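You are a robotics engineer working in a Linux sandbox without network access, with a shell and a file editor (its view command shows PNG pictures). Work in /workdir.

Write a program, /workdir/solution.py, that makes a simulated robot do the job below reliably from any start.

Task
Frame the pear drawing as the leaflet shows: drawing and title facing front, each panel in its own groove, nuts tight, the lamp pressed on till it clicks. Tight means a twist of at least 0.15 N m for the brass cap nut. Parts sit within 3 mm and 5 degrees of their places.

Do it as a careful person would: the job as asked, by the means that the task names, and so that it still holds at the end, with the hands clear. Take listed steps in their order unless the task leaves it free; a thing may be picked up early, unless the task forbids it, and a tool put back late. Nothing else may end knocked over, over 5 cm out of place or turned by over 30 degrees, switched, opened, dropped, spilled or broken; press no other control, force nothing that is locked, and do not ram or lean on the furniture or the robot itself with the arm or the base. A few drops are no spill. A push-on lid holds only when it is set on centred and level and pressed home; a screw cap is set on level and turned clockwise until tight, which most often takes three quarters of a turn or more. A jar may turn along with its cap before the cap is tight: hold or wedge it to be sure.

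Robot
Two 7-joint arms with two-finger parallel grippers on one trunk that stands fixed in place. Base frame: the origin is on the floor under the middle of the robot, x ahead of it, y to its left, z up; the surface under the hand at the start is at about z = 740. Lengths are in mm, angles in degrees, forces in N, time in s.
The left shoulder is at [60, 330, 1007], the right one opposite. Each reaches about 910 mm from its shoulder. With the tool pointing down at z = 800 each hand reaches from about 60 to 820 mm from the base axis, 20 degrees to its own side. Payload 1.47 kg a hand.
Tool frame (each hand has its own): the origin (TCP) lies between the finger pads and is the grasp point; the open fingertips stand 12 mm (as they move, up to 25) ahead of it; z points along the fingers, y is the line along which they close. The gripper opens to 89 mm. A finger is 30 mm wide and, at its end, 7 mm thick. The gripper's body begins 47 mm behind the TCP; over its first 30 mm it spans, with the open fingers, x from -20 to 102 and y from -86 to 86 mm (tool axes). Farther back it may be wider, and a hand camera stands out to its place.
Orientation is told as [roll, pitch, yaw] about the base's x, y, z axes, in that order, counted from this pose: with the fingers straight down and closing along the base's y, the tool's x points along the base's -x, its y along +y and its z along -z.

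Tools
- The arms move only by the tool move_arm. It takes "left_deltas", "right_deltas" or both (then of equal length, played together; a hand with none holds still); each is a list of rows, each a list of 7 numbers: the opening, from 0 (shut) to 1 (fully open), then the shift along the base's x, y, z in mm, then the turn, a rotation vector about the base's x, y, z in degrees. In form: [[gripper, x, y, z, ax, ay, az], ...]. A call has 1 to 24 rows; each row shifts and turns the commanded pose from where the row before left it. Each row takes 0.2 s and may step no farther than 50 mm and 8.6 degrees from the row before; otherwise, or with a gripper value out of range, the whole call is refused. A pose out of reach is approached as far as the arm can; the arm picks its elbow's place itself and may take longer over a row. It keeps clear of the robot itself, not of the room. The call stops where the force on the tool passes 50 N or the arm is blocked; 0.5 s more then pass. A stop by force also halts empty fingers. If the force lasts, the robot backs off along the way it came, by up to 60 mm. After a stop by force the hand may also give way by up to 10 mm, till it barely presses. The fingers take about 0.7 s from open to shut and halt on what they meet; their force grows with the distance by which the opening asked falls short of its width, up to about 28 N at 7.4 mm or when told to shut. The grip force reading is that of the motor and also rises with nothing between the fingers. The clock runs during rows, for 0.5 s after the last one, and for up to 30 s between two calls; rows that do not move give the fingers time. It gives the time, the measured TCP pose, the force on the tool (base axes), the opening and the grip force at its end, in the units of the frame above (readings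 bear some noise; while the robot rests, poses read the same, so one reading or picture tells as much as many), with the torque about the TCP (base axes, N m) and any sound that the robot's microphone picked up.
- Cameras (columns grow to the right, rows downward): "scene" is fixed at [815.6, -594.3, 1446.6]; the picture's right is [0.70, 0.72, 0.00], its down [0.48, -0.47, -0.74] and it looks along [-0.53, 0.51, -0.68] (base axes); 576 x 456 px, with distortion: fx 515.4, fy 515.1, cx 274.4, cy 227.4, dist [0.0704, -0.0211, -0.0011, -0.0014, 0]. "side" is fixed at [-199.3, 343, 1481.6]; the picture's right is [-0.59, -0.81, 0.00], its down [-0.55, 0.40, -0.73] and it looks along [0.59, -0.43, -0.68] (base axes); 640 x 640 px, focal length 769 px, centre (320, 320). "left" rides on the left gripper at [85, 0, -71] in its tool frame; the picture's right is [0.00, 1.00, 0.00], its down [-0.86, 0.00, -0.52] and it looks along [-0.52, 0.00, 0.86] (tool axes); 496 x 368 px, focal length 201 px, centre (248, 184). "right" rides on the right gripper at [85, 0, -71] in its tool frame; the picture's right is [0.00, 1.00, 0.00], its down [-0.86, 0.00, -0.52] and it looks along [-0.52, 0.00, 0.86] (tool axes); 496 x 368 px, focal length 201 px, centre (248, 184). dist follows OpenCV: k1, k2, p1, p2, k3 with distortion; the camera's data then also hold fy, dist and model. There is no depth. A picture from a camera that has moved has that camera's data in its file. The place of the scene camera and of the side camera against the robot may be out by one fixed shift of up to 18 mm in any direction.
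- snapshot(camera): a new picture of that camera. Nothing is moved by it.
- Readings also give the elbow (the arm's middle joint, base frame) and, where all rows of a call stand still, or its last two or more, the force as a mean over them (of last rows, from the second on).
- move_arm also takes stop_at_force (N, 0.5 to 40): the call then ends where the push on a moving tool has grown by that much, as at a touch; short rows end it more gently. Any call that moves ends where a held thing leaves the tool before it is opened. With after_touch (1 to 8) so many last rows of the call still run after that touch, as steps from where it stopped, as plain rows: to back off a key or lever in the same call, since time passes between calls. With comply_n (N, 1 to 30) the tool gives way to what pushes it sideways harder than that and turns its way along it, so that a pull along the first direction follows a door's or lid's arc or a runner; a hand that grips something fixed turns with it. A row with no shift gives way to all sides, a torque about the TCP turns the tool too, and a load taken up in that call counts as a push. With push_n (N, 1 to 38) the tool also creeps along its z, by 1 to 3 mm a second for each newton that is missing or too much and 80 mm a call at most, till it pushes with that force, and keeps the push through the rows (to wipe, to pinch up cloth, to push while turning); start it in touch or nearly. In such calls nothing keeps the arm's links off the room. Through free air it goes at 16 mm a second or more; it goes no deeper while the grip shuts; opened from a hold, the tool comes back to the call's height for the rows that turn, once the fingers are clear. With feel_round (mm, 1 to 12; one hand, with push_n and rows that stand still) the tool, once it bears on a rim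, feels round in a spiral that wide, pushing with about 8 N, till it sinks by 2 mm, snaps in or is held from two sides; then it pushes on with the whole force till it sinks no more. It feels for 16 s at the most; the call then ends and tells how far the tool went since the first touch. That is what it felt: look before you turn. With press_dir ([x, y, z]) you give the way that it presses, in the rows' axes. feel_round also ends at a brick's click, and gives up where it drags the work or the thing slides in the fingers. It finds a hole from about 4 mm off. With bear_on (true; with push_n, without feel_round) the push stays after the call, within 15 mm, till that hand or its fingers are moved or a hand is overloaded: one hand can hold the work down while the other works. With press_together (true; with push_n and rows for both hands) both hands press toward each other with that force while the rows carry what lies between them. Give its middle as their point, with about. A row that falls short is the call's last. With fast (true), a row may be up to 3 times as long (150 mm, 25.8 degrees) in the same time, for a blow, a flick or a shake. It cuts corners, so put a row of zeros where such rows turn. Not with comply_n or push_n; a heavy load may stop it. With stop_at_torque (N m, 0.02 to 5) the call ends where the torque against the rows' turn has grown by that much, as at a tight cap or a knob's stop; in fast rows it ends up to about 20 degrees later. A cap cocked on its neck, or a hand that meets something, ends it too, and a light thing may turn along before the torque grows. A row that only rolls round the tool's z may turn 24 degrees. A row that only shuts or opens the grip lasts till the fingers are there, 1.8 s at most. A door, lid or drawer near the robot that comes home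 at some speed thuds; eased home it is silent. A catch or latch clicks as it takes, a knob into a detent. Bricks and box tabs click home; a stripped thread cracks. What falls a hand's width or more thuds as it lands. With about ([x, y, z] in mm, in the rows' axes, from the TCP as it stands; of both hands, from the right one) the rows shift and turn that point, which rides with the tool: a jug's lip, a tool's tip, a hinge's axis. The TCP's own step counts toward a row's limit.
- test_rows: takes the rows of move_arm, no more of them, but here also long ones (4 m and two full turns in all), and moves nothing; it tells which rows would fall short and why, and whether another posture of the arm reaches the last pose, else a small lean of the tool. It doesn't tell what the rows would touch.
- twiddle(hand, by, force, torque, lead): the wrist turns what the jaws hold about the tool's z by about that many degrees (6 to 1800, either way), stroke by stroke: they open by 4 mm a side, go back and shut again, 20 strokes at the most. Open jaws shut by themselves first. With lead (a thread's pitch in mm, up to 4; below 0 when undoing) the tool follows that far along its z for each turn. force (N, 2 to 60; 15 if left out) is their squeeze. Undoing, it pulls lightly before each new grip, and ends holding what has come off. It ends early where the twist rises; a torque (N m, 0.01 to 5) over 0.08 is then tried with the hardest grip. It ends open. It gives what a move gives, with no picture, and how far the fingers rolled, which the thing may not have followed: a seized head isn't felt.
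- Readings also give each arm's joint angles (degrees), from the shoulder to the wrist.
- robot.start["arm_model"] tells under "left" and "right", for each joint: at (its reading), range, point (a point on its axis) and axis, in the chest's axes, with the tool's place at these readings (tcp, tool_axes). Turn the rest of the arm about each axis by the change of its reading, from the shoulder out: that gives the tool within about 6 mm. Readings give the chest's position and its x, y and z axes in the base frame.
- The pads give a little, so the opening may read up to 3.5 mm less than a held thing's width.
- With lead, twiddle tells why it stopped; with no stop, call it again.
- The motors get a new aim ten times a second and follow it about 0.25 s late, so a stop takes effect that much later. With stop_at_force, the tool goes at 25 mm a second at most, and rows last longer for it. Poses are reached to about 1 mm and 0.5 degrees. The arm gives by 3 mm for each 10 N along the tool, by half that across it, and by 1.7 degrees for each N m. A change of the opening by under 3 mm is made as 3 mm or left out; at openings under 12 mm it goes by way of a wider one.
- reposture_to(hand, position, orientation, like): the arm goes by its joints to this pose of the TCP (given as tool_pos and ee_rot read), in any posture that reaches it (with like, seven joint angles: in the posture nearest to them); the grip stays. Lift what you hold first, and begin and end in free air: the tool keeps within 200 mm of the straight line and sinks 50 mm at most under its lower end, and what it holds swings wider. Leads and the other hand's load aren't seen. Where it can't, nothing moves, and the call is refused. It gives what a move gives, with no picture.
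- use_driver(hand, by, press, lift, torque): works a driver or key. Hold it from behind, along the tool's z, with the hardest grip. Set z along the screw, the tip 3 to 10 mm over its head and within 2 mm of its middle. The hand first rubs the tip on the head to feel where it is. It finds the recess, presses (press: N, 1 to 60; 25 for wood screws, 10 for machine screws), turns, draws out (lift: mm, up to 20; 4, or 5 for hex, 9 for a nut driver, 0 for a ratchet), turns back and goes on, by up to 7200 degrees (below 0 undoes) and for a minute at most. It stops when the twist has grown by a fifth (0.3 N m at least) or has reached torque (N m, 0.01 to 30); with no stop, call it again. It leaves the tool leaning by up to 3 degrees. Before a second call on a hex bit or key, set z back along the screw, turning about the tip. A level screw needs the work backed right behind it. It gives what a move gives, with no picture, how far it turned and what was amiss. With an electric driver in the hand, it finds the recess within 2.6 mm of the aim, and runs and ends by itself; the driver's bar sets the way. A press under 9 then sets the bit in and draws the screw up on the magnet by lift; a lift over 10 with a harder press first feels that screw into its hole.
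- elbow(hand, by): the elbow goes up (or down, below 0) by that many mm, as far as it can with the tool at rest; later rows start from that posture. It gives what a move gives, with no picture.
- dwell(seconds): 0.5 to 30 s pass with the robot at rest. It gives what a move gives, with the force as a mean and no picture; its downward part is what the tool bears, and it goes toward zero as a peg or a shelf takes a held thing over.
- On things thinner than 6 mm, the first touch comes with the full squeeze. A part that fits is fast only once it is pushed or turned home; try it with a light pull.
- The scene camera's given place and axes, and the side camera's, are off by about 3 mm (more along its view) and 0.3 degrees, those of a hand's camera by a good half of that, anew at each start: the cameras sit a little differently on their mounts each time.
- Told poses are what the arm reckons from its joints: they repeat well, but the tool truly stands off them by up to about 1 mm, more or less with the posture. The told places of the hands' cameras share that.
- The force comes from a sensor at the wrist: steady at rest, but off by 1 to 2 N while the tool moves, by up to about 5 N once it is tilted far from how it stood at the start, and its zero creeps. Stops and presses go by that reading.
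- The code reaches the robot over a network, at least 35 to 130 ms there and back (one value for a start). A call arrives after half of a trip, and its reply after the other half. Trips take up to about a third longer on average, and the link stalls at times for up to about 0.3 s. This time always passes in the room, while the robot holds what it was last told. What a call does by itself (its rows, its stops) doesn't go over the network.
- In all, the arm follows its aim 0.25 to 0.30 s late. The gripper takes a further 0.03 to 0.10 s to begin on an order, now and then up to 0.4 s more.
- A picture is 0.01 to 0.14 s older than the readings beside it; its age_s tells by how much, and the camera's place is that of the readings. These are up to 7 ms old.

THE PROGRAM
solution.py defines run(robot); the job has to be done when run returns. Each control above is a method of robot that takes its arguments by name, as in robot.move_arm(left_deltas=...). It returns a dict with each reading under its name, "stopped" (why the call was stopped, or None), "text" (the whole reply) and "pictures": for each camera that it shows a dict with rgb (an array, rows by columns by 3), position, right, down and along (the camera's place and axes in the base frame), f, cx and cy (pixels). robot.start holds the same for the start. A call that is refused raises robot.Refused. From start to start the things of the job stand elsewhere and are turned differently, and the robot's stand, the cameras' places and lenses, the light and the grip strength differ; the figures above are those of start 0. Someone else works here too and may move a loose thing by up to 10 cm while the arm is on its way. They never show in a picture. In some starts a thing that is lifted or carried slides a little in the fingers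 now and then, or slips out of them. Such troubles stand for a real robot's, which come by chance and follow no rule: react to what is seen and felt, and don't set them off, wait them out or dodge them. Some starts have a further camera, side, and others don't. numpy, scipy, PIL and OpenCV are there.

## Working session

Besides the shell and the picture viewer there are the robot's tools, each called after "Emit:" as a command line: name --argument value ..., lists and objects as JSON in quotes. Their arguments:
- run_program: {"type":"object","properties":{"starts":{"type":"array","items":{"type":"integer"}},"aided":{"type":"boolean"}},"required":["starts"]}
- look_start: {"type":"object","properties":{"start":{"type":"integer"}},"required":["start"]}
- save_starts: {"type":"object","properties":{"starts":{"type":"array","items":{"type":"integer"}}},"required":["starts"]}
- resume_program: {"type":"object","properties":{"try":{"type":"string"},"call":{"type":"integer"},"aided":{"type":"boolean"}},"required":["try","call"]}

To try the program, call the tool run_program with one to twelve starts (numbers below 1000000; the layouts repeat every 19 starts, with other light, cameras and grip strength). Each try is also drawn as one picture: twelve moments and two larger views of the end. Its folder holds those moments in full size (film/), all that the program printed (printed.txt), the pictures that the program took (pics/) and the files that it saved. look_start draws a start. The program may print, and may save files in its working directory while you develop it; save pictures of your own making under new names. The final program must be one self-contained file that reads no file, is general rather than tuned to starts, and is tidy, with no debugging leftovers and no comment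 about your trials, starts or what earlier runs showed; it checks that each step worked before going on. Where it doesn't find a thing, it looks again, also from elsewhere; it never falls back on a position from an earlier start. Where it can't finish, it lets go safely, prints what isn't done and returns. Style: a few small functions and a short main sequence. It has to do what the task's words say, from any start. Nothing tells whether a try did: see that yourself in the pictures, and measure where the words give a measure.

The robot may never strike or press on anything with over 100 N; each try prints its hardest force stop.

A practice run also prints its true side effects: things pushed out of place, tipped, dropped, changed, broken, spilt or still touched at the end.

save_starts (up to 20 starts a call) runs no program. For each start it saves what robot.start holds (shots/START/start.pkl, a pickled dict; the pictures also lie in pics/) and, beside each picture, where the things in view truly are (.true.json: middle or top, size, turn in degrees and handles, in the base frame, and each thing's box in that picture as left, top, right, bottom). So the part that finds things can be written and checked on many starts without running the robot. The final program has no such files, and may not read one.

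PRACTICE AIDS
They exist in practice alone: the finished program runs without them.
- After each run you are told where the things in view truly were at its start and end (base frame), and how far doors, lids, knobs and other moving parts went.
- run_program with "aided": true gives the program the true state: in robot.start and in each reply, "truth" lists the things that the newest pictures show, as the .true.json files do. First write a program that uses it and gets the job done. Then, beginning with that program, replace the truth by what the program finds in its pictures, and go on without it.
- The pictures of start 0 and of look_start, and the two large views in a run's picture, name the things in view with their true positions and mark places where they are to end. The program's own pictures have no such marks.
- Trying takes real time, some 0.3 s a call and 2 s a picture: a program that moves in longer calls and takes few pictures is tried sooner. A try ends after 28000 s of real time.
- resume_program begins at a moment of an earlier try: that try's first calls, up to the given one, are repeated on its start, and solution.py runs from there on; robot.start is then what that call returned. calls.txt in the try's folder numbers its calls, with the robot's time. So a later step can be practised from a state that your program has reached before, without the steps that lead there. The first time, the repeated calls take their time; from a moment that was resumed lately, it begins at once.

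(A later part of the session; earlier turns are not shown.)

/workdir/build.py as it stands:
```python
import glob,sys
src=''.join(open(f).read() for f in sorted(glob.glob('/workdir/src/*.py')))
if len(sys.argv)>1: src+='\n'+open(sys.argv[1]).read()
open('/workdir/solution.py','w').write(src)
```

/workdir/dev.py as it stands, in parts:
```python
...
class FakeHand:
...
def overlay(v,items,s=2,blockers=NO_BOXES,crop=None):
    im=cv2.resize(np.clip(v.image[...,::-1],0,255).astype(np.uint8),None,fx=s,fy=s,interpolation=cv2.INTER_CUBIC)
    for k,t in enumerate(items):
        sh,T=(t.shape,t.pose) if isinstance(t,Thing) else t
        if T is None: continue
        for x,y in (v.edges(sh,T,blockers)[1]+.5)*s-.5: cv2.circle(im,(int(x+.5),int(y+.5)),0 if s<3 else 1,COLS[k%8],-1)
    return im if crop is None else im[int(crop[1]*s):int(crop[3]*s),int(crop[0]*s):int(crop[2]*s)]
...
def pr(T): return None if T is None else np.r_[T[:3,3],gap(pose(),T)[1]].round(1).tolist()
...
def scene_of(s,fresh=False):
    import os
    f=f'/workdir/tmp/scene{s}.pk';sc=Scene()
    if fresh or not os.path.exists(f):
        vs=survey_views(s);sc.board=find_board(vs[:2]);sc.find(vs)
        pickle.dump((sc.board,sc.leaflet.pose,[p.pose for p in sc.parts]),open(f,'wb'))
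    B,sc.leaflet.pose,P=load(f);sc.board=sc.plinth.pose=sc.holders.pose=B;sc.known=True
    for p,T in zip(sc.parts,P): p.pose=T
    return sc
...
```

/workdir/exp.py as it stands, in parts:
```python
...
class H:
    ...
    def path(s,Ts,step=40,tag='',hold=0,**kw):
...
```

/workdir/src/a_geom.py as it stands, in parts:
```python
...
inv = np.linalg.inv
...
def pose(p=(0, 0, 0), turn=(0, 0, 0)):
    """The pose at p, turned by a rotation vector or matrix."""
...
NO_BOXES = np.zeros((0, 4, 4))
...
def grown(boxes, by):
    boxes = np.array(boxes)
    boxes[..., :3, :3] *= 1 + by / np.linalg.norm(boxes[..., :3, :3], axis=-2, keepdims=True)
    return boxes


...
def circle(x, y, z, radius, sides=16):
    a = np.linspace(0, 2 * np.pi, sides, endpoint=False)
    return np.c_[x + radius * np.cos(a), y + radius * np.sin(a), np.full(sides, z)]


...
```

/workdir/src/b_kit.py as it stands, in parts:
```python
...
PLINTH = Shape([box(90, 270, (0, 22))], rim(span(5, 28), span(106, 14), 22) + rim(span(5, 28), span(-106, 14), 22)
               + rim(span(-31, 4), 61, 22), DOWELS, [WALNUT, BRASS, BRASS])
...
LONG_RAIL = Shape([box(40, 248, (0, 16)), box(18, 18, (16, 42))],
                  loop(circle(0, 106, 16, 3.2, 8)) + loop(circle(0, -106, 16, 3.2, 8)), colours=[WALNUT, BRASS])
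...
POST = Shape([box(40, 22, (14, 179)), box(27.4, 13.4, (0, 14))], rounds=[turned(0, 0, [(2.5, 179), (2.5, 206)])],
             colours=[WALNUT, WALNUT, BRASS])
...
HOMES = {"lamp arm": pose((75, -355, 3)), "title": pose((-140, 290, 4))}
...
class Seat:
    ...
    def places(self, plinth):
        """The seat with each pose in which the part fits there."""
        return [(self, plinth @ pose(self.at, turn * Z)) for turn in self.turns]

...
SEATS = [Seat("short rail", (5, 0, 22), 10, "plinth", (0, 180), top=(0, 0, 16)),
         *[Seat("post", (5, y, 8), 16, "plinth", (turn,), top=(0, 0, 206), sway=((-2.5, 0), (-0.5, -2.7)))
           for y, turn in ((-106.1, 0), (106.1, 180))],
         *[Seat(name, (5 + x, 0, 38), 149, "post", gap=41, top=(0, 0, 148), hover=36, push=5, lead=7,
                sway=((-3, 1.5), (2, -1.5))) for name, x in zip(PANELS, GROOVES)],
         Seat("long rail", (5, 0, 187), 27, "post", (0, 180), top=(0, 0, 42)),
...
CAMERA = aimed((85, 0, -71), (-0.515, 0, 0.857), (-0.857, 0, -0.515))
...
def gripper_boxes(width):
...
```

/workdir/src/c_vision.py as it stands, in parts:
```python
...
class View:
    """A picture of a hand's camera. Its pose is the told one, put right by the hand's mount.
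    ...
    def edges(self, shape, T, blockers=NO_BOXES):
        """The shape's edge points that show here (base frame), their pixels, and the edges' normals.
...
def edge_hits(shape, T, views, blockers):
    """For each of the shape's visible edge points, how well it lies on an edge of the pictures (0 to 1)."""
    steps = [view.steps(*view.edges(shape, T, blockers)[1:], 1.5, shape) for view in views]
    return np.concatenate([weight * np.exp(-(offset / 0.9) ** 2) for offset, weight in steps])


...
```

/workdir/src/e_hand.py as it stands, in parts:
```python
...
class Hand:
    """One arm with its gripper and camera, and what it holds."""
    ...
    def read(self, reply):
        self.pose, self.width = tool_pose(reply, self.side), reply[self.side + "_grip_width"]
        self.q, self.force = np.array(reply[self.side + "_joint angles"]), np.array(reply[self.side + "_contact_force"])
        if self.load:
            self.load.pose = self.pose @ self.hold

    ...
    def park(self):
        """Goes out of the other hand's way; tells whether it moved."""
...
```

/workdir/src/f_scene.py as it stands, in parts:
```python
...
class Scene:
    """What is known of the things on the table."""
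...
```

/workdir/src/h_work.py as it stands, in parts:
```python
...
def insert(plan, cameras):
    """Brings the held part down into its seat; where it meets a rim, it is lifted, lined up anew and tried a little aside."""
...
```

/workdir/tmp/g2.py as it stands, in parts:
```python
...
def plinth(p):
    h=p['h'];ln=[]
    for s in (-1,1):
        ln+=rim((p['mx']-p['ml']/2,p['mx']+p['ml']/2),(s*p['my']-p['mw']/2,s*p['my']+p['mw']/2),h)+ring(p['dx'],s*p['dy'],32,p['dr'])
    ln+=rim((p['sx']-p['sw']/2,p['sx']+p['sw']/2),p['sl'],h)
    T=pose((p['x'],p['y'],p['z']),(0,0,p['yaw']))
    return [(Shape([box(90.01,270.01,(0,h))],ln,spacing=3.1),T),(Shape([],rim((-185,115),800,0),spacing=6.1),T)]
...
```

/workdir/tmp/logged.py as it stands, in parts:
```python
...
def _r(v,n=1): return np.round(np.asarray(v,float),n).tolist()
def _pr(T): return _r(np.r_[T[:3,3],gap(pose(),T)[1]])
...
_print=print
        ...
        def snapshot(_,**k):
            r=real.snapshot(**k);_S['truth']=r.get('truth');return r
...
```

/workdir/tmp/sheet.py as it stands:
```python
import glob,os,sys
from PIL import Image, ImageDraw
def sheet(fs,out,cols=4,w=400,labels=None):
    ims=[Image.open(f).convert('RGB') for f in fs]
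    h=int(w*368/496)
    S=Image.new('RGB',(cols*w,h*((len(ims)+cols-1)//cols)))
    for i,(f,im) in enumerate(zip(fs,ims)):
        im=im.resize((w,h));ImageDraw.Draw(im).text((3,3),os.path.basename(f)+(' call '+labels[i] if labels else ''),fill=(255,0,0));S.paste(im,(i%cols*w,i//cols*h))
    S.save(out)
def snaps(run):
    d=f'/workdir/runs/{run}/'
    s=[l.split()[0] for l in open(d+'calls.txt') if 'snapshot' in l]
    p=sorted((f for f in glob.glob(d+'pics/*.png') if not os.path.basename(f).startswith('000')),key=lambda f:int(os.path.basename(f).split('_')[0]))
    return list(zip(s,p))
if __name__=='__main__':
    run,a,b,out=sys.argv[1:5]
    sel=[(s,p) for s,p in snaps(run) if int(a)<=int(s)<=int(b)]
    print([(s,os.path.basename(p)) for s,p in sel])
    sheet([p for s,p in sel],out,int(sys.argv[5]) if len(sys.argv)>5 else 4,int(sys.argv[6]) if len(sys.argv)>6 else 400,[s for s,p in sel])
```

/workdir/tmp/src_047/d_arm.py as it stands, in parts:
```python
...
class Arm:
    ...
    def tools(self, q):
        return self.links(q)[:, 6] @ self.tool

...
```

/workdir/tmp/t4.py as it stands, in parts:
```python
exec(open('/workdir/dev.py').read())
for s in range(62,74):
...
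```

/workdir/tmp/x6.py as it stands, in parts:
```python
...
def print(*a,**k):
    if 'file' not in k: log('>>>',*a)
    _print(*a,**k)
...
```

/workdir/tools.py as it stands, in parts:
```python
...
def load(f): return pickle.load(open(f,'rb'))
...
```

```bash
cd /workdir && sed -n 1,140p src/c_vision.py; sed -n 10,109p src/b_kit.py
```

```text
# ---------------------------------------------------------------- fitting shapes to pictures

def ramp(value, low, high):
    return np.clip((value - low) / (high - low), 0, 1)


def tints(image):
    """How much each pixel looks like each of the colours; the gripper's body tells what is white."""
    logs = np.log(image + 8)
    logs = logs - logs[..., 1:2]
    red, _, blue = np.moveaxis(logs - np.median(logs[-12:-2, 180:320], (0, 1)), -1, 0)
    dark = np.log(178 / (image[..., 1] + 8))
    walnut = ramp(red + 0.6 * blue + 0.15 * dark, 0.06, 0.14) * ramp(red, 0.06, 0.14)
    brass = ramp(-blue - 1.2 * np.maximum(0, red - 0.1), 0.36, 0.5) * ramp(red, -0.2, -0.1)
    glint = 0.7 * ramp(image[..., :2].min(-1), 235, 248)
    paper = ramp(np.hypot(red, blue), 0.16, 0.1) * ramp(dark, 0.5, 0.3)
    brown = ramp(red, 0.12, 0.18) * ramp(blue, -0.15, -0.25)
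    return np.dstack([walnut, np.maximum(brass, glint), paper, ramp(blue, 0.04, 0.1), brown,
                      ramp(red, -0.15, -0.3)]).astype(np.float32)


def slopes(image, line, tangent, reach=1):
    """How steeply the colour changes along lines of pixels; each is the mean of those that lie within reach beside it."""
    colour = np.mean([cv2.remap(image, (line + 1.2 * k * tangent).astype(np.float32), None, cv2.INTER_LINEAR,
                                borderMode=cv2.BORDER_REPLICATE) for k in range(-reach, reach + 1)], 0)
    return norm(colour[:, 2:] - colour[:, :-2]) / np.sqrt(colour[:, 1:-1].mean(2) / 100 + 0.1)


class View:
    """A picture of a hand's camera. Its pose is the told one, put right by the hand's mount.

    Its backdrop is an earlier picture from the same place: the edges in that one are not a panel's."""

    def __init__(self, picture, hand, robot_boxes):
        axes = np.c_[picture["right"], picture["down"], picture["along"]]
        self.told = pose(picture["position"], Rotation.from_matrix(axes).as_matrix())
        self.hand, self.robot_boxes, self.backdrop = hand, robot_boxes, hand.backdrop
        self.f, self.centre = picture["f"], np.array([picture["cx"], picture["cy"]]) - 0.5
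        self.image = cv2.GaussianBlur(picture["rgb"].astype(np.float32), (0, 0), 0.6)
        self.tints = tints(self.image)
        self.hue = 100 + 300 * np.log((self.image[..., :1] + 20) / (self.image[..., 1:2] + 20)) * np.float32([1, -1, 0])
        self.size = np.array(self.image.shape[1::-1])

    @property
    def pose(self):
        return self.told @ self.hand.mount

    @property
    def eye(self):
        return self.pose[:3, 3]

    def project(self, points):
        T = self.pose
        p = (points - T[:3, 3]) @ T[:3, :3]
        return self.centre + self.f * p[..., :2] / np.maximum(p[..., 2:], 1e-3)

    def inside(self, pixels):
        return ((pixels > 3) & (pixels < self.size - 4)).all(-1)

    def shows(self, points, blockers=NO_BOXES):
        return self.inside(self.project(points)) & ~hidden(points, self.eye, np.vstack([self.robot_boxes, blockers]))

    def sample(self, image, points):
        """The image's values at these points."""
        column, row = np.moveaxis(np.clip(self.project(points) + 0.5, 0, self.size - 1).astype(int), -1, 0)
        return image[row, column]

    def depth(self, boxes):
        """For each pixel, how far ahead the nearest box lies (inf where there is none)."""
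        pixels = np.stack(np.meshgrid(np.arange(0.5, self.size[0], 2), np.arange(0.5, self.size[1], 2)), -1).reshape(-1, 2)
        ahead = apply(self.pose, np.c_[(pixels - self.centre) / self.f * 100, np.full(len(pixels), 100)])
        coarse = 100 * first_hit(self.eye, ahead, boxes).reshape(self.size[::-1] // 2)
        return coarse.repeat(2, 0).repeat(2, 1)

    def edges(self, shape, T, blockers=NO_BOXES):
        """The shape's edge points that show here (base frame), their pixels, and the edges' normals.

        Edges that run close inside the silhouette are left out: the picture can't tell them from it."""
        points, along = shape.outline(apply(inv(T), self.eye))
        points, along = apply(T, points), along @ T[:3, :3].T
        ok = self.shows(points, blockers)
        points, along = points[ok], along[ok]
        rays = points - self.eye
        aside = unit(np.cross(rays, along)) * norm(rays)[:, None] / self.f
        beside = points + np.reshape([0.2, -0.2, 2.2, -2.2], (4, 1, 1)) * aside
        covered = first_hit(self.eye, beside.reshape(-1, 3), T @ shape.blocks).reshape(2, 2, -1) < np.inf
        ok = covered[1].all(0) | ~covered[0].all(0)
        pixels = self.project(points[ok])
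        tangent = unit(self.project(points[ok] + along[ok]) - pixels)
        return points[ok], pixels, tangent[:, ::-1] * (1, -1)

    def slopes(self, line, tangent, shape):
        """The slopes that may be this shape's; a clear thing mostly changes the hue of what is behind it."""
        if not self.backdrop or shape not in (PANEL, PANE):
            return slopes(self.hue if shape.clear else self.image, line, tangent)
        colour, hue = [np.maximum(0, slopes(now, line, tangent, 3) - 1.1 * slopes(then, line, tangent, 3))
                       for now, then in ((self.image, self.backdrop.image), (self.hue, self.backdrop.hue))]
        return 2.5 * np.sqrt(colour * hue) if shape.clear else colour

    def steps(self, pixels, normals, reach, shape):
        """How far along each normal the picture's nearest edge lies, and a weight for its contrast."""
        if not len(pixels):
            return np.zeros(0), np.zeros(0)
        at = np.arange(-reach - 1.5, reach + 1.6, 0.5)
        slope = self.slopes(pixels[:, None] + at[:, None] * normals[:, None], normals[:, None, ::-1] * (1, -1), shape)
        before, here, after, at = slope[:, :-2], slope[:, 1:-1], slope[:, 2:], at[2:-2]
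        peak = (here >= before) & (here >= after)
        best = np.arange(len(here)), np.argmax(peak * np.sqrt(here) * np.exp(-(at / reach) ** 2), 1)
        a, b, c = before[best], here[best], after[best]
        offset = at[best[1]] + np.clip(0.25 * (a - c) / np.minimum(a - 2 * b + c, -1e-6), -0.5, 0.5)
        return offset, peak[best] * np.clip((b - 3) / 10, 0, 1)

    def pull(self, points, normals):
        """How the pixels move along the normals as the points move (per mm, base axes)."""
        R = self.pose[:3, :3]
        p = (points - self.eye) @ R
        return self.f / p[:, 2:] * np.c_[normals, -(normals * p[:, :2]).sum(1) / p[:, 2]] @ R.T


def twist_rows(points, pull, frame):
    """The pulls per mm of shift and per degree of turn, in the axes of frame and about its origin."""
    R = frame[:3, :3]
    return np.c_[pull @ R, np.radians(np.cross(points - frame[:3, 3], pull) @ R)]


def robust_step(rows, offsets, weights, reach, sigma, so_far):
    """The least-squares step that closes the offsets, outliers faded, with a prior of sigma on the total."""
    step, stiffness = np.zeros(rows.shape[1]), np.asarray(sigma, float) ** -2.0
    for spread in (0.8, 0.5, 0.35, 0.25, 0.25):
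        w = weights / (1 + ((offsets - rows @ step) / (spread * reach)) ** 2) ** 2 / (0.6 * reach) ** 2
        step = np.linalg.solve(rows.T @ (rows * w[:, None]) + np.diag(stiffness),
                               rows.T @ (w * offsets) - stiffness * so_far)
    return step


def fit(jobs, views, blockers=NO_BOXES, reaches=(5, 3, 2, 1.5, 1.5), slack=0.1, mounts=False):
    """The poses at which the shapes' edges lie on those of the pictures.

               + rim(span(-31, 4), 61, 22), DOWELS, [WALNUT, BRASS, BRASS])
MAT = Shape([box((-185, 115), 800, (-6, 0))], spacing=6)
TABLE = box((-500, 700), 1800, (-100, -6))  # with a margin all round
TABLE_EDGE = -225
WALLS = np.array([box(3000, (-800, -685), (0, 1500)), box((585, 700), 3000, (0, 1500)), box((100, 700), (700, 1200), (0, 250))])
RACK_SLOTS = (70, 25, -20, -65)
HOLDERS = Shape([box((-76, 81), span(285, 140), (0, 30)), box(span(-140, 20), span(290, 80), (0, 12)),
                 box(span(65, 49), span(-245, 116), (0, 19)), box(span(75, 28), span(-355, 28), (0, 30))])
LEAFLET = Shape([pose((-96, 0, 4), (0, 30, 0)) @ box((0, 2), 420, (0, 296)), box(194, 420, (0, 3))],
                colours=PAPER, spacing=8)

SHORT_RAIL = Shape([box(40, 189, (0, 16))], loop(circle(0, 60, 16, 4.3, 8)) + loop(circle(0, -60, 16, 4.3, 8)))
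LONG_RAIL = Shape([box(40, 248, (0, 16)), box(18, 18, (16, 42))],
                  loop(circle(0, 106, 16, 3.2, 8)) + loop(circle(0, -106, 16, 3.2, 8)), colours=[WALNUT, BRASS])
# A post stands on its tenon, with its grooves toward +y.
GROOVES = (11.25, 3.75, -3.75, -11.25)
POST = Shape([box(40, 22, (14, 179)), box(27.4, 13.4, (0, 14))], rounds=[turned(0, 0, [(2.5, 179), (2.5, 206)])],
             colours=[WALNUT, WALNUT, BRASS])
PANEL, PANE = [Shape([box(3, 200, (0, 148))], clear=clear) for clear in (False, True)]
DOME = [(11.8, 12), (8, 17), (3, 19.8)]
NUT = Shape([], rounds=[turned(0, 0, [(7.5, 0), (11.8, 3.5)] + DOME), turned(0, 0, DOME)], colours=BRASS, spacing=1.5,
            underside=[turned(0, 0, profile)
                       for profile in ([(11.8, 4)] + DOME, [(11.8, 4)], [(7, 0), (7, 4)], [(7, 0)], [(2.7, 0)])])
LAMP_ARM = Shape([box((-45, 6), 12, (37, 49)), box(8, 8, (0, 37)), box(span(-39, 6), 6, (49, 57))], colours=BRASS, spacing=1.5)
LAMP = Shape([box(22, 110, (0, 16))], colours=BRASS, spacing=2)
TITLE = Shape([box(3, 60, (0, 26))], colours=BRASS, spacing=1.5)

PANELS = ("backing board", "pear drawing", "window mount", "clear pane")
PARTS = [("short rail", SHORT_RAIL), ("post", POST), ("post", POST), ("long rail", LONG_RAIL), ("nut", NUT), ("nut", NUT),
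         ("lamp arm", LAMP_ARM), ("lamp", LAMP), ("title", TITLE)] + list(zip(PANELS, (PANEL, PANEL, PANEL, PANE)))
HOMES = {"lamp arm": pose((75, -355, 3)), "title": pose((-140, 290, 4))}
ALL_ROUND = range(0, 360, 30)


@dataclass(eq=False)
class Seat:
    """Where a part goes, in the plinth's frame."""
    name: str
    at: tuple
    depth: float  # how far the part goes in from where it would first meet a rim
    on: str  # what it goes into
    turns: tuple = (0,)  # the turns about z at which it fits
    gap: float = 0  # how far above the seat the fingers let go
    top: tuple = (0, 0, 0)  # where it is pressed, in its own frame
    hover: float = 25  # how far over the rim it is brought
    push: float = 10  # how hard it may meet a rim without turning in the fingers (N)
    felt: bool = False  # whether its slot is so narrow that the hand has to feel round for it
    lead: float = 0  # a panel goes in tilted, with one corner so far ahead of its middle
    sway: tuple = ((0, 0),)  # at these heights over the rim the part is held so far aside, along its y
    flat: tuple = None  # from the seat to a flat spot, where a small part is first stood to feel how it is held

    def places(self, plinth):
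        """The seat with each pose in which the part fits there."""
        return [(self, plinth @ pose(self.at, turn * Z)) for turn in self.turns]

    def over(self, goal):
        """Where the part is brought first; a panel a little off, so that the cameras see what will be behind its edges."""
        return pose(2 * self.lead * (Z - Y)) @ raised(goal, self.depth + self.hover)

    def poised(self, goal, height):
        """The part's pose for going in, with its lowest corner so high over the rim."""
        return raised(goal, self.depth + self.lead + height) @ pose(turn=-np.degrees(self.lead / 100) * X)


# In the leaflet's order.
SEATS = [Seat("short rail", (5, 0, 22), 10, "plinth", (0, 180), top=(0, 0, 16)),
         *[Seat("post", (5, y, 8), 16, "plinth", (turn,), top=(0, 0, 206), sway=((-2.5, 0), (-0.5, -2.7)))
           for y, turn in ((-106.1, 0), (106.1, 180))],
         *[Seat(name, (5 + x, 0, 38), 149, "post", gap=41, top=(0, 0, 148), hover=36, push=5, lead=7,
                sway=((-3, 1.5), (2, -1.5))) for name, x in zip(PANELS, GROOVES)],
         Seat("long rail", (5, 0, 187), 27, "post", (0, 180), top=(0, 0, 42)),
         *[Seat("nut", (5, y, 203), 11, "post", ALL_ROUND, gap=6, push=4, flat=(0, -y / 3, 0))
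           for y in (-106, 106)],
         Seat("lamp arm", (5, 0, 203), 26, "long rail", top=(0, 0, 49)),
         Seat("lamp", (-34, 0, 252), 8, "lamp arm", (0, 180), gap=5, top=(0, 0, 16)),
         Seat("title", (-31, 0, 15), 7, "plinth", push=4, felt=True, flat=(-7.5, 0, 7))]


# ---------------------------------------------------------------- the hand's shape (tool frame)

FULL_OPENING = 88.7
CAMERA = aimed((85, 0, -71), (-0.515, 0, 0.857), (-0.857, 0, -0.515))
CAMERA_BOXES = np.array([box((68, 110), 36, (-112, -62)), box((36, 72), 18, (-140, -96))])


def fingertip(width):
    """How far the fingertips stand ahead of the TCP."""
    return np.sqrt(55 ** 2 - (width / 2 - 9) ** 2) - 30


def gripper_boxes(width):
    w, tip = width / 2, fingertip(width)
    finger = [box(30, (w, w + 7), (tip - 38, tip)), box(18, (w + 7, w + 12), (tip - 38, tip - 7)),
              box(34, (w + 2, w + 23), (tip - 54, tip - 36)), box(30, (w + 5, w + 34), (tip - 68, tip - 52)),
              box(24, (w + 10, w / 2 + 64), (-92, tip - 66))]
    body = [box(54, 104, (-90, -47)), box(76, 104, (-150, -90)), box((-58, -30), 34, (-130, -88))]
    return np.concatenate([finger, np.diag([1, -1, 1, 1]) @ finger, body])


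def hand_boxes(width):
```

```bash
cd /workdir && cat > tmp/v84.py <<'E'
exec(open('/workdir/dev.py').read())
import json,os
from PIL import Image
sys.path.insert(0,'/workdir/tmp')
from sheet import snaps
def view(f):
    p=json.load(open(f[:-4]+'.json'));p['rgb']=np.array(Image.open(f).convert('RGB'))
    v=View(p,FakeHand(),NO_BOXES); v.robot_boxes=grown(v.told@inv(CAMERA)@gripper_boxes(30),1.5);return v
P0=pose((450,5,746));P1=pose((482.3,-4.2,746),9.4*Z)@pose((-5,0,0))
def frame(P): return [(PLINTH,P),(LONG_RAIL,P@pose((5,0,187)))]
if __name__=='__main__':
    ims=[]
    for c,f in snaps('047_start84'):
        if int(sys.argv[1])<=int(c)<=int(sys.argv[2]):
            v=view(f)
            r=[[ (len(h),round(float(h.mean()),2) if len(h) else None) for h in [edge_hits(s,T,[v],NO_BOXES) for s,T in frame(P)]] for P in (P0,P1)]
            print(c,os.path.basename(f),pr(v.told@inv(CAMERA)),r)
E
python tmp/v84.py 270 348; sed -n 266,296p runs/047_start84/calls.txt | tr '\n' ';'
```

```text
273 308_right.png [420.7, -194.0, 831.8, -179.9, 0.1, 0.4] [[(223, 0.14), (0, None)], [(180, 0.11), (0, None)]]
277 312_right.png [420.3, -193.6, 772.7, -179.8, 0.2, 0.3] [[(145, 0.45), (0, None)], [(87, 0.08), (0, None)]]
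284 319_left.png [313.3, 393.3, 1050.8, 106.2, -114.7, 48.9] [[(399, 0.41), (62, 0.26)], [(349, 0.3), (46, 0.21)]]
286 321_right.png [276.7, -81.5, 1053.2, -143.3, -88.4, -48.5] [[(495, 0.4), (281, 0.23)], [(496, 0.24), (286, 0.15)]]
288 324_right.png [278.2, -385.6, 1067.8, -143.7, 87.6, -37.1] [[(213, 0.46), (160, 0.79)], [(294, 0.22), (256, 0.28)]]
290 326_right.png [413.9, -264.2, 1058.9, -168.7, 2.6, -32.2] [[(438, 0.45), (225, 0.55)], [(450, 0.17), (227, 0.27)]]
292 328_right.png [547.2, -422.1, 1077.4, -168.7, 46.3, -9.0] [[(407, 0.38), (244, 0.74)], [(491, 0.25), (267, 0.33)]]
294 330_right.png [490.8, -161.8, 1066.2, -174.0, 0.7, -21.7] [[(408, 0.5), (312, 0.56)], [(505, 0.14), (283, 0.3)]]
296 332_right.png [555.8, 59.4, 1072.6, -167.9, -44.8, -10.9] [[(408, 0.38), (179, 0.34)], [(467, 0.16), (174, 0.26)]]
298 334_left.png [454.8, 429.7, 1050.3, 132.7, -72.1, 33.9] [[(388, 0.28), (38, 0.18)], [(337, 0.22), (16, 0.02)]]
301 338_left.png [400.6, -253.0, 836.1, -81.2, 133.0, -3.3] [[(82, 0.31), (0, None)], [(152, 0.15), (0, None)]]
303 340_left.png [399.6, -258.9, 835.5, 80.3, 133.2, 3.1] [[(33, 0.27), (0, None)], [(53, 0.07), (0, None)]]
309 346_right.png [440.8, -258.4, 835.4, -148.7, -90.0, 37.8] [[(0, None), (0, None)], [(0, None), (0, None)]]
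311 349_right.png [410.0, -302.1, 823.0, -144.6, -2.7, 8.8] [[(439, 0.24), (0, None)], [(361, 0.1), (0, None)]]
315 353_left.png [339.1, -214.0, 835.1, -80.3, 133.1, -3.3] [[(171, 0.18), (0, None)], [(237, 0.23), (0, None)]]
321 360_right.png [364.0, -195.7, 836.2, 37.8, 157.0, -27.1] [[(123, 0.04), (0, None)], [(145, 0.24), (0, None)]]
323 362_right.png [395.9, -245.1, 826.6, -130.9, -79.5, 33.7] [[(0, None), (0, None)], [(0, None), (0, None)]]
325 364_right.png [353.7, -279.9, 810.0, -131.9, -28.7, -0.0] [[(72, 0.15), (0, None)], [(0, None), (0, None)]]
328 368_right.png [419.6, -252.5, 832.0, -179.7, 0.8, -0.0] [[(138, 0.04), (0, None)], [(100, 0.42), (0, None)]]
332 372_right.png [420.4, -253.3, 771.4, 179.9, 0.0, -0.7] [[(42, 0.01), (0, None)], [(17, 0.37), (0, None)]]
336 376_right.png [455.3, -98.7, 1011.0, 180.0, -0.1, 0.5] [[(408, 0.15), (277, 0.13)], [(498, 0.29), (285, 0.43)]]
338 378_left.png [504.6, 55.4, 1041.3, 92.2, -58.9, 26.6] [[(119, 0.32), (190, 0.17)], [(174, 0.43), (189, 0.65)]]
343 383_left.png [504.8, 55.4, 1042.1, 92.2, -59.0, 26.7] [[(117, 0.32), (189, 0.19)], [(173, 0.39), (189, 0.65)]]
344 384_right.png [454.5, -99.4, 989.9, 179.9, 0.6, 0.1] [[(408, 0.14), (243, 0.14)], [(498, 0.23), (264, 0.3)]]
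346 387_left.png [504.8, 55.5, 1042.1, 92.2, -59.0, 26.7] [[(117, 0.32), (190, 0.21)], [(173, 0.38), (189, 0.65)]]
347 388_right.png [454.8, -98.8, 976.6, 179.9, 0.6, 0.0] [[(447, 0.19), (224, 0.1)], [(498, 0.24), (246, 0.31)]]
266 483.5 s move_arm;267 485.4 s move_arm;268 485.5 s snapshot;269 485.6 s snapshot;270 494.2 s move_arm;271 499.9 s move_arm;272 503.1 s move_arm;273 503.2 s snapshot;274 504.6 s move_arm;275 506.3 s move_arm;276 507.3 s move_arm;277 507.4 s snapshot;278 509.6 s move_arm;279 510.4 s move_arm;280 514.9 s move_arm;281 516.3 s move_arm;282 517.3 s move_arm;283 519.4 s move_arm;284 519.5 s snapshot;285 523.2 s move_arm;286 523.3 s snapshot;287 527.4 s move_arm;288 527.5 s snapshot;289 530.1 s move_arm;290 530.3 s snapshot;291 532.6 s move_arm;292 532.8 s snapshot;293 535.6 s move_arm;294 535.7 s snapshot;295 538.4 s move_arm;296 538.5 s snapshot;
```

```bash
cd /workdir && cat > tmp/v84b.py <<'E'
__name__='x'
exec(open('/workdir/tmp/v84.py').read())
ims=[]
for c,f in snaps('047_start84'):
    if int(c) in (301,303,311,315,321,328):
        v=view(f);im=overlay(v,[(PLINTH,P0),(PLINTH,P1)],1)
        im=cv2.resize(np.clip(v.image[...,::-1],0,255).astype(np.uint8),None,fx=1.1,fy=1.1)
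        for P,col in ((P0,(255,255,0)),(P1,(255,0,255))):
            for sh,T in [(PLINTH,P),(POST,P@pose((5,-106,8)))]:
                for x,y in v.edges(sh,T)[1]*1.1: cv2.circle(im,(int(x),int(y)),1,col,-1)
        cv2.putText(im,c,(5,20),0,.7,(0,0,255),2);ims.append(im)
cv2.imwrite('/workdir/tmp/s84.png',np.vstack([np.hstack(ims[:3]),np.hstack(ims[3:])]))
E
python tmp/v84b.py
```

```text
(no output)
```

View /workdir/tmp/s84.png

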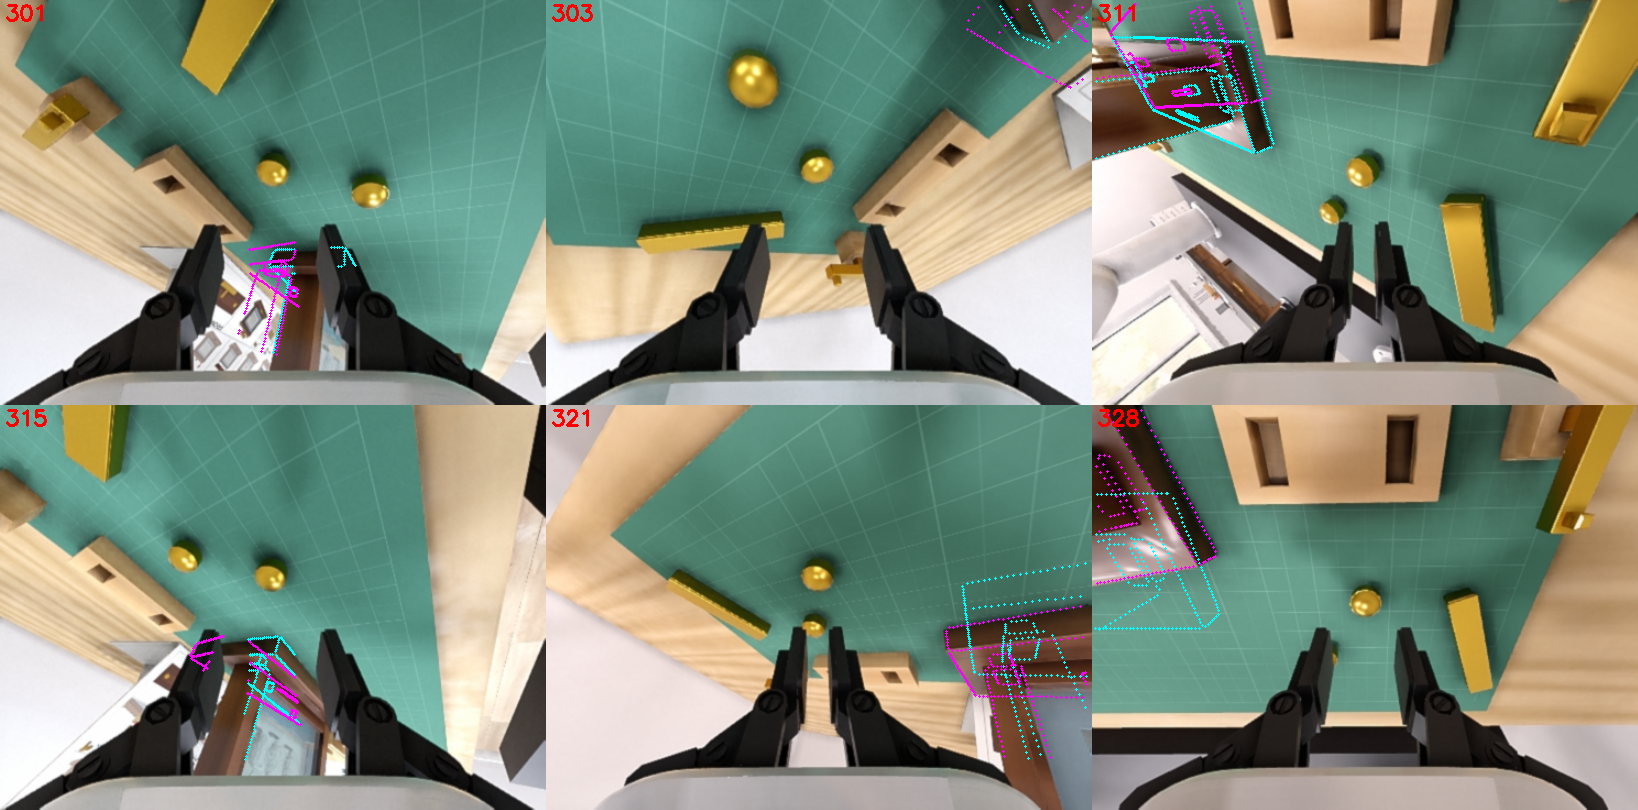

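```bash
cd /workdir && cat tmp/logged.py; cat tmp/mkres2.py; sed -n 150,232p src/c_vision.py
```

```text
import pickle,time,os
_T0=time.time();_S={'clock':0,'n':0,'snaps':[],'k':0}
def log(*a):
    with open('log.txt','a') as f: print(f"{_S['clock']:6.0f} #{_S['n']}",*a,file=f)
def _r(v,n=1): return np.round(np.asarray(v,float),n).tolist()
def _pr(T): return _r(np.r_[T[:3,3],gap(pose(),T)[1]])
def _rel(A,B): return _r(np.r_[gap(A,B)],1)
_vi=View.__init__
def _init(s,picture,hand,rb):
    _vi(s,picture,hand,rb);s.raw=({k:picture[k] for k in('rgb','position','right','down','along','f','cx','cy')},hand.side,rb);s.truth=_S.get('truth')
View.__init__=_init
_call=Hand.call
def _c(s,control,**a):
    rows=a.get(s.side+'_deltas');_S['n']+=1
    try: r=getattr(s.robot,control)(**a)
    except s.robot.Refused as e: log('   ! refused',s.side,control,str(e)[:60],_r(s.q,0),_r(a.get('like',0),0));raise
    _S['clock']=r['clock']
    extra={k:r[k] for k in r if not k.startswith(('left_','right_','left j','right j','chest','text','stopped','pict','clock','truth','stops','head'))}
    if control!='snapshot':
        with open('calls.log','a') as f: print(f"{r['clock']:6.0f} #{_S['n']}",s.side[0],control,len(rows or ()),a.get('stop_at_force',''),r[s.side+'_tool_pos'],r[s.side+'_ee_rot'],'F',r[s.side+'_contact_force'],'M',r[s.side+'_moment'],'w',r[s.side+'_grip_width'],'q',_r(r[s.side+'_joint angles'],0),r['stopped'] or '',extra or '',file=f)
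    if extra or r['stopped'] and "row's line" not in r['stopped'] or control=='twiddle': log('   !',s.side,control,r[s.side+'_tool_pos'],r[s.side+'_contact_force'],r[s.side+'_moment'],r['stopped'],extra)
    class R:
        pass
    real=s.robot;fake=R();fake.Refused=real.Refused;setattr(fake,control,lambda **k:r);s.robot=fake
    try: return _call(s,control,**a)
    finally: s.robot=real
Hand.call=_c
def _state(hands):
    sc=hands[0].scene
    return dict(board=sc.board,plinth=sc.plinth.pose,leaflet=sc.leaflet.pose,rack=sc.rack,parts=[(p.pose,SEATS.index(p.seat) if p.seat else None) for p in sc.parts],mounts={h.side:h.mount for h in hands})
_find=Scene.find
def _f(s,views):
    _S['k']+=1;pickle.dump([v.raw for v in views],open('survey.pk' if not s.known else f"resurvey{_S['k']}.pk",'wb'));_find(s,views)
    log('survey',len(views),_r(s.plinth.pose[:2,3]),[(p.name,None if p.pose is None else _r(p.middle,0)) for p in s.parts if not p.seat and p.name not in PANELS])
Scene.find=_f
_np=next_plan
def next_plan(hands,name):
    pickle.dump(_state(hands),open(f"state{_S['n']}.pk",'wb'));t=time.time()
    p=_np(hands,name);a,b=p.part.pose@p.tool,p.goal@p.tool
    log(f"PLAN {p.part.name} {p.hand.side} c{p.cost:.0f} w{p.width:.0f} lean {angle(a[:3,2],-Z):.0f}/{angle(b[:3,2],-Z):.0f} tip{_r(apply(p.tool,(0,0,fingertip(p.width))),0)} to {p.seat.name} {_r(p.goal[:3,3],0)} ({time.time()-t:.0f}s, real {time.time()-_T0:.0f})")
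    return p
_fo=fit_one
_pick=pick
def pick(plan):
    global fit_one
    def fo(shape,T,sigma,views,blockers,reaches=(5,3,2,1.5)):
        F=_fo(shape,T,sigma,views,blockers,reaches);log('  seen',_rel(T,F),'support %.2f'%support(shape,F,views,blockers))
        pickle.dump(dict(views=[v.raw for v in views],state=_state([plan.hand,plan.hand.other]),part=plan.hand.scene.parts.index(plan.part),T=F),open(f"m{_S['n']}.pk",'wb'));return F
    fit_one=fo
    try: _pick(plan)
    finally: fit_one=_fo
_measure=measure
def measure(plan,views,sigma,frame,guesses):
    st=_state([plan.hand,plan.hand.other]);T,goal=_measure(plan,views,sigma,frame,guesses);b=plan.hand.scene.others(plan.part)
    log('  meas d',_rel(plan.part.pose,T),'goal',_r(goal[:3,3]-plan.goal[:3,3]),'off',_rel(goal,T),'sup',[round(support(plan.part.shape,T,[v],b),2).item() for v in views],_tr(plan.part,T,views))
    pickle.dump(dict(views=[v.raw for v in views],backs=[v.backdrop and v.backdrop.raw for v in views],truth=[v.truth for v in views],state=st,part=plan.hand.scene.parts.index(plan.part),T=T,goal=plan.goal,seat=SEATS.index(plan.seat) if plan.seat in SEATS else None,sigma=sigma,frame=frame,guesses=guesses,side=plan.hand.side),open(f"m{_S['n']}.pk",'wb'))
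    return T,goal
_print=print
def print(*a,**k):
    if 'file' not in k: log('>>>',*a)
    _print(*a,**k)
_snap=Hand.snap
def _s(s):
    _S['n']+=1;real=s.robot
    class R:
        def snapshot(_,**k):
            r=real.snapshot(**k);_S['truth']=r.get('truth');return r
    s.robot=R()
    try: return _snap(s)
    finally: s.robot=real
def _tr(part,T,views):
    ts=[t for v in views for t in (v.truth or ()) if isinstance(t,dict) and part.name.split()[0] in t['name'] and 'centre' in t]
    if not ts: return ''
    c=apply(T,(part.shape.corners.min(0)+part.shape.corners.max(0))/2);t=min(ts,key=lambda t:norm(c-t['centre']))
    return f"err {_r(c-t['centre'])} tilt {t.get('tilt')}"
_press=press
def press(hands,plan,goal,height):
    log('  press',plan.part.name,_r(height),'top',_r(apply(goal,plan.seat.top)));_press(hands,plan,goal,height)
_dip=dip
def dip(plan,aim,height):
    _dip(plan,aim,height);h=plan.hand
    log('  dip aim',_r(aim[:3,3]-plan.goal[:3,3]),'foot',_r(plan.part.pose[:3,3]-plan.goal[:3,3]),'F',_r(h.force))
Hand.snap=_s
_fg=find_grooves
def find_grooves(hands,post,views):
    global grooviness
    g=grooviness;V=[]
    def gg(*a): V.append(round(float(g(*a)),1));return V[-1]
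    grooviness=gg
    try: _fg(hands,post,views)
    finally: grooviness=g
    log('  grooves',V)
_pd=Hand.push_down
def _p(s,**k):
    _pd(s,**k);log('  push',k,_r(s.load.pose[:3,3]),'F',_r(s.force))
Hand.push_down=_p
_ff=feel_foot
def feel_foot(plan):
    a=plan.hand.hold;_ff(plan);log('  foot felt',_r(plan.hand.hold[:3,3]-a[:3,3]))
_fl=find_lie;_look=look
def find_lie(hands,nut,before):
    global look
    V=[];sh=nut.shape
    def look(*a):
        V.append(_look(*a));return V[-1]
    try: _fl(hands,nut,before)
    finally: look=_look
    V=list(filter(None,V));B=hands[0].scene.others(nut)
    tr=[(t['centre'],t.get('tilt'),t['yaw']) for v in V[:1] for t in (v.truth or []) if isinstance(t,dict) and nut.name in t['name'] and norm(np.array(t['centre'])-before[:3,3])<60]
    if nut.pose is None: log('LIE',len(V),_r(apply(before,sh.middle),0),'-> none',tr)
    else: log('LIE',len(V),_r(apply(before,sh.middle),0),'->',_r(nut.middle),'up',_r(nut.pose[2,:3],2),'sup',round(support(sh,nut.pose,V,B),2),'mark',round(hollowness(nut.pose,V,B),2) if sh is NUT else [round(float(lettering(T,V,B)),2) for T in rolled(sh,nut.pose,(0,180),(0,180))],tr)
    pickle.dump(dict(views=[v.raw for v in V],state=_state(hands),part=hands[0].scene.parts.index(nut),T=nut.pose,before=before,tr=tr),open(f"lie{_S['n']}.pk",'wb'))
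"""python tmp/mkres2.py RUN:STATE_N:CALL[:lostpart] ... [extra.py] -> solution.py that restores the scene nearest in clock"""
import sys,os,pickle
S={};extra=''
for a in sys.argv[1:]:
    if a.endswith('.py'): extra=open(a).read();continue
    run,n,call,*lost=a.split(':');clock=float(open(f'/workdir/runs/{run}/calls.txt').read().split('\n')[int(call)-1].split()[1])
    S[clock]=(pickle.load(open(f'/workdir/runs/{run}/state{n}.pk','rb')),[int(k) for k in lost])
open('/workdir/tmp/x6.py','w').write(open('/workdir/tmp/logged.py').read()+f'''
_S6=pickle.loads({pickle.dumps(S)!r})
_hi6=Hand.__init__
def _h6(h,r,side,sc):
    _hi6(h,r,side,sc);st,lost=_S6[min(_S6,key=lambda c:abs(c-r.start['clock']))];h.mount=st['mounts'][side];h.opening=h.width
    sc.board=sc.holders.pose=st['board'];sc.plinth.pose=st['plinth'];sc.leaflet.pose=st['leaflet'];sc.known=True;sc.rack=st['rack']
    for p,(T,k) in zip(sc.parts,st['parts']): p.pose,p.seat=T,None if k is None else SEATS[k]
    for k in lost: p=sc.parts[k];sc.last_seen[p],p.pose=p.pose,None
Hand.__init__=_h6
'''+extra)
os.system('python /workdir/build.py /workdir/tmp/x6.py')
        for (j, (shape, _, _, frame)), (k, view) in itertools.product(enumerate(jobs), enumerate(views)):
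            own = slice(len(sigma) - 3 * k - 3, len(sigma) - 3 * k)
            others = [T @ job[0].boxes for i, (job, T) in enumerate(zip(jobs, poses)) if i != j]
            before = grown(np.vstack([blockers] + others), -0.3)
            points, pixels, normals = view.edges(shape, pose(total[own]) @ poses[j], before)
            pull, rows = view.pull(points, normals), np.zeros((len(points), len(sigma)))
            rows[:, 6 * j:6 * j + 6], rows[:, own] = twist_rows(points, pull, frame), pull
            if mounts:
                mount = 6 * (len(jobs) + hands.index(view.hand))
                rows[:, mount:mount + 6] = -twist_rows(points, pull, view.pose)
            found.append((rows, *view.steps(pixels, normals, reach, shape)))
        total += robust_step(*map(np.concatenate, zip(*found)), reach, sigma, total)
        poses = [frame @ pose(*total[6 * j:6 * j + 6].reshape(2, 3)) @ inv(frame) @ T
                 for j, (_, T, _, frame) in enumerate(jobs)]
    return poses


def fit_one(shape, T, sigma, views, blockers=NO_BOXES, reaches=(5, 3, 2, 1.5)):
    """As fit, for one shape that may shift and turn in the base's axes."""
    return fit([(shape, T, sigma, pose(apply(T, shape.middle)))], views, blockers, reaches)[0]


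def edge_hits(shape, T, views, blockers):
    """For each of the shape's visible edge points, how well it lies on an edge of the pictures (0 to 1)."""
    steps = [view.steps(*view.edges(shape, T, blockers)[1:], 1.5, shape) for view in views]
    return np.concatenate([weight * np.exp(-(offset / 0.9) ** 2) for offset, weight in steps])


def support(shape, T, views, blockers=NO_BOXES):
    """The share of the shape's visible edge points that lie on an edge of the pictures."""
    hits = edge_hits(shape, T, views, blockers)
    return hits.sum() / (len(hits) + 10)


def shifted(shape, T, views, blockers):
    """Whether the pictures rather show the shape somewhere else along its length."""
    along = np.eye(3)[shape.size.argmax()]
    here, *there = [(edge_hits(shape, T @ pose(by * along), views, blockers) - 0.15).sum()
                    for by in (0, *range(-100, -9, 2), *range(10, 101, 2))]
    return shape is not NUT and max(there) > 1.2 * max(0, here) + 6


# ---------------------------------------------------------------- finding shapes by their colours

CUBE_TURNS = np.array([pose(turn=R) for R in Rotation.create_group("O").as_matrix()])


class Evidence:
    """What the pictures say of a point: near 1 where all show the colour there, below 0 where they don't."""

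    def __init__(self, views, known):
        self.views = views
        self.depths = [view.depth(view.robot_boxes) for view in views]
        self.maps = []
        sheets = boxes_of(thing for thing in known if thing.shape is LEAFLET)
        for view in views:
            glint = view.tints[..., PAPER] * (view.depth(sheets) == np.inf)
            doubt = np.maximum(glint, ramp(view.image[..., 1], 70, 45))[..., None]
            votes = (view.tints - 1.5 * (1 - view.tints) * (1 - doubt))[..., :4].copy()
            self.maps.append(cv2.GaussianBlur(cv2.dilate(cv2.medianBlur(votes, 3), None), (0, 0), 1))
        for thing in known:
            self.explain(thing)

    def explain(self, thing):
        """From now on the thing hides what is behind it, and its own colour counts for little."""
        for view, depth, votes in zip(self.views, self.depths, self.maps):
            for b, colour in zip(grown(thing.boxes, 2), thing.shape.colours):
                own = view.depth([b])
                np.minimum(depth, own + 3, out=depth)
                np.minimum(votes[..., colour], 0.1, out=votes[..., colour], where=own < np.inf)

    def __call__(self, points, colours):
        total, count = np.zeros(points.shape[:-1]), 0.7
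        for view, depth, votes in zip(self.views, self.depths, self.maps):
            T = view.pose.astype(np.float32)
            p = (points.astype(np.float32) - T[:3, 3]) @ T[:3, :3]
            scale = view.f / np.maximum(p[..., 2], 1)
            column, row = [np.clip(p[..., k] * scale + view.centre[k] + 0.5, 0, view.size[k] - 1).astype(int) for k in (0, 1)]
            shows = (column % (view.size[0] - 1) > 0) & (row % (view.size[1] - 1) > 0) & (p[..., 2] < depth[row, column])
            total, count = total + shows * votes[row, column, colours], count + shows
        return total / np.maximum(count, 3.5)

    def score(self, shape, poses):
```

```bash
cd /workdir && grep -h reposture runs/04[16]_*/calls.log | head -5 | cut -c1-260; grep -h -c reposture runs/04[167]_*/calls.txt | tr '\n' ' '; cat > tmp/x84.py <<'E'
exec_src=None
def run(robot):
    sc=Scene();hands=[Hand(robot,s,sc) for s in('left','right')];hands[0].other,hands[1].other=hands[1],hands[0]
    B=pose((450,5,746));sc.board=sc.holders.pose=sc.plinth.pose=B;sc.leaflet.pose=pose((707,63,740),-8*Z);sc.known=True
    for h in hands: h.opening=h.width
    free=list(sc.parts)
    for seat in SEATS[:8]:
        p=[p for p in free if p.name==seat.name][0];free.remove(p);p.seat=seat;p.pose=seat.places(B)[0][1]
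    for p,T in zip(free,[pose((420,-195,746)),pose((420,-255,746)),B@HOMES['lamp arm'],pose((373,-347,746),111*Z),B@HOMES['title']]): p.pose=T
    L=hands[0];_print('start',_pr(L.pose),_r(L.q,0),L.width,'right',_pr(hands[1].pose),_r(hands[1].q,0))
    rt=Hand.route
    def route(s,*a):
        r=rt(s,*a);_print('route',_r(r,0),[_pr(T) for T in s.arm.tools(r)]);pickle.dump((r,robot.start,a),open('route.pk','wb'));return r
    Hand.route=route
    c=Hand.call
    def call(s,control,**a):
        r=c(s,control,**a);_print(control,_r(a.get('like',0),0),'->',_r(s.q,0),_pr(s.pose),r['clock'],r['text'][:60].replace('\n',' '),{k:r[k] for k in r if not k.startswith(('left','right','chest','text','pict','truth'))})
        t=robot.snapshot(camera='scene').get('truth') or []
        _print('   ',[(x['centre'],x['yaw']) for x in t if isinstance(x,dict) and 'long' in x['name']]);return r
    Hand.call=call
    L.park()
E
cat tmp/logged.py tmp/x84.py > tmp/x84b.py; python build.py tmp/x84b.py
```

```text
  1228 #430 l reposture_to 0  [555.6, 63.9, 1091.7] [118.4, 87.2, -172.6] F [0.3, 0.3, 1.3] M [0.2, -0.07, -0.07] w 72.5 q [11.0, 30.0, -13.0, 91.0, 85.0, 112.0, -120.0]  
  1232 #431 l reposture_to 0  [398.4, 206.4, 1007.3] [-16.1, -39.1, 18.1] F [-0.5, 0.8, 0.9] M [-0.06, 0.03, -0.06] w 72.5 q [54.0, -56.0, -27.0, 163.0, -61.0, 43.0, -101.0]  
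  1233 #432 l reposture_to 0  [326.3, 195.7, 839.6] [-0.2, -30.2, 0.1] F [-0.5, 0.8, 0.7] M [-0.09, -0.01, -0.06] w 72.5 q [59.0, -39.0, -37.0, 175.0, -81.0, 34.0, -87.0]  
    16 #7 l reposture_to 0  [309.9, 440.3, 1156.7] [0.0, -0.1, 90.1] F [-0.2, -0.1, 0.0] M [0.0, -0.03, 0.0] w 88.8 q [-22.0, -36.0, -1.0, 117.0, -1.0, 99.0, -113.0]  
   123 #44 r reposture_to 0  [196.9, -499.3, 1045.5] [-5.9, 47.3, -154.6] F [-0.7, -0.2, 0.2] M [0.01, -0.07, -0.02] w 0.0 q [-97.0, -40.0, 1.0, 145.0, 37.0, 106.0, -124.0]  
3 0 1 1 0 3 9 2 8 10 6 0 19 1 1 7 14 6 5 3 3 0 6 22 5 8 
```

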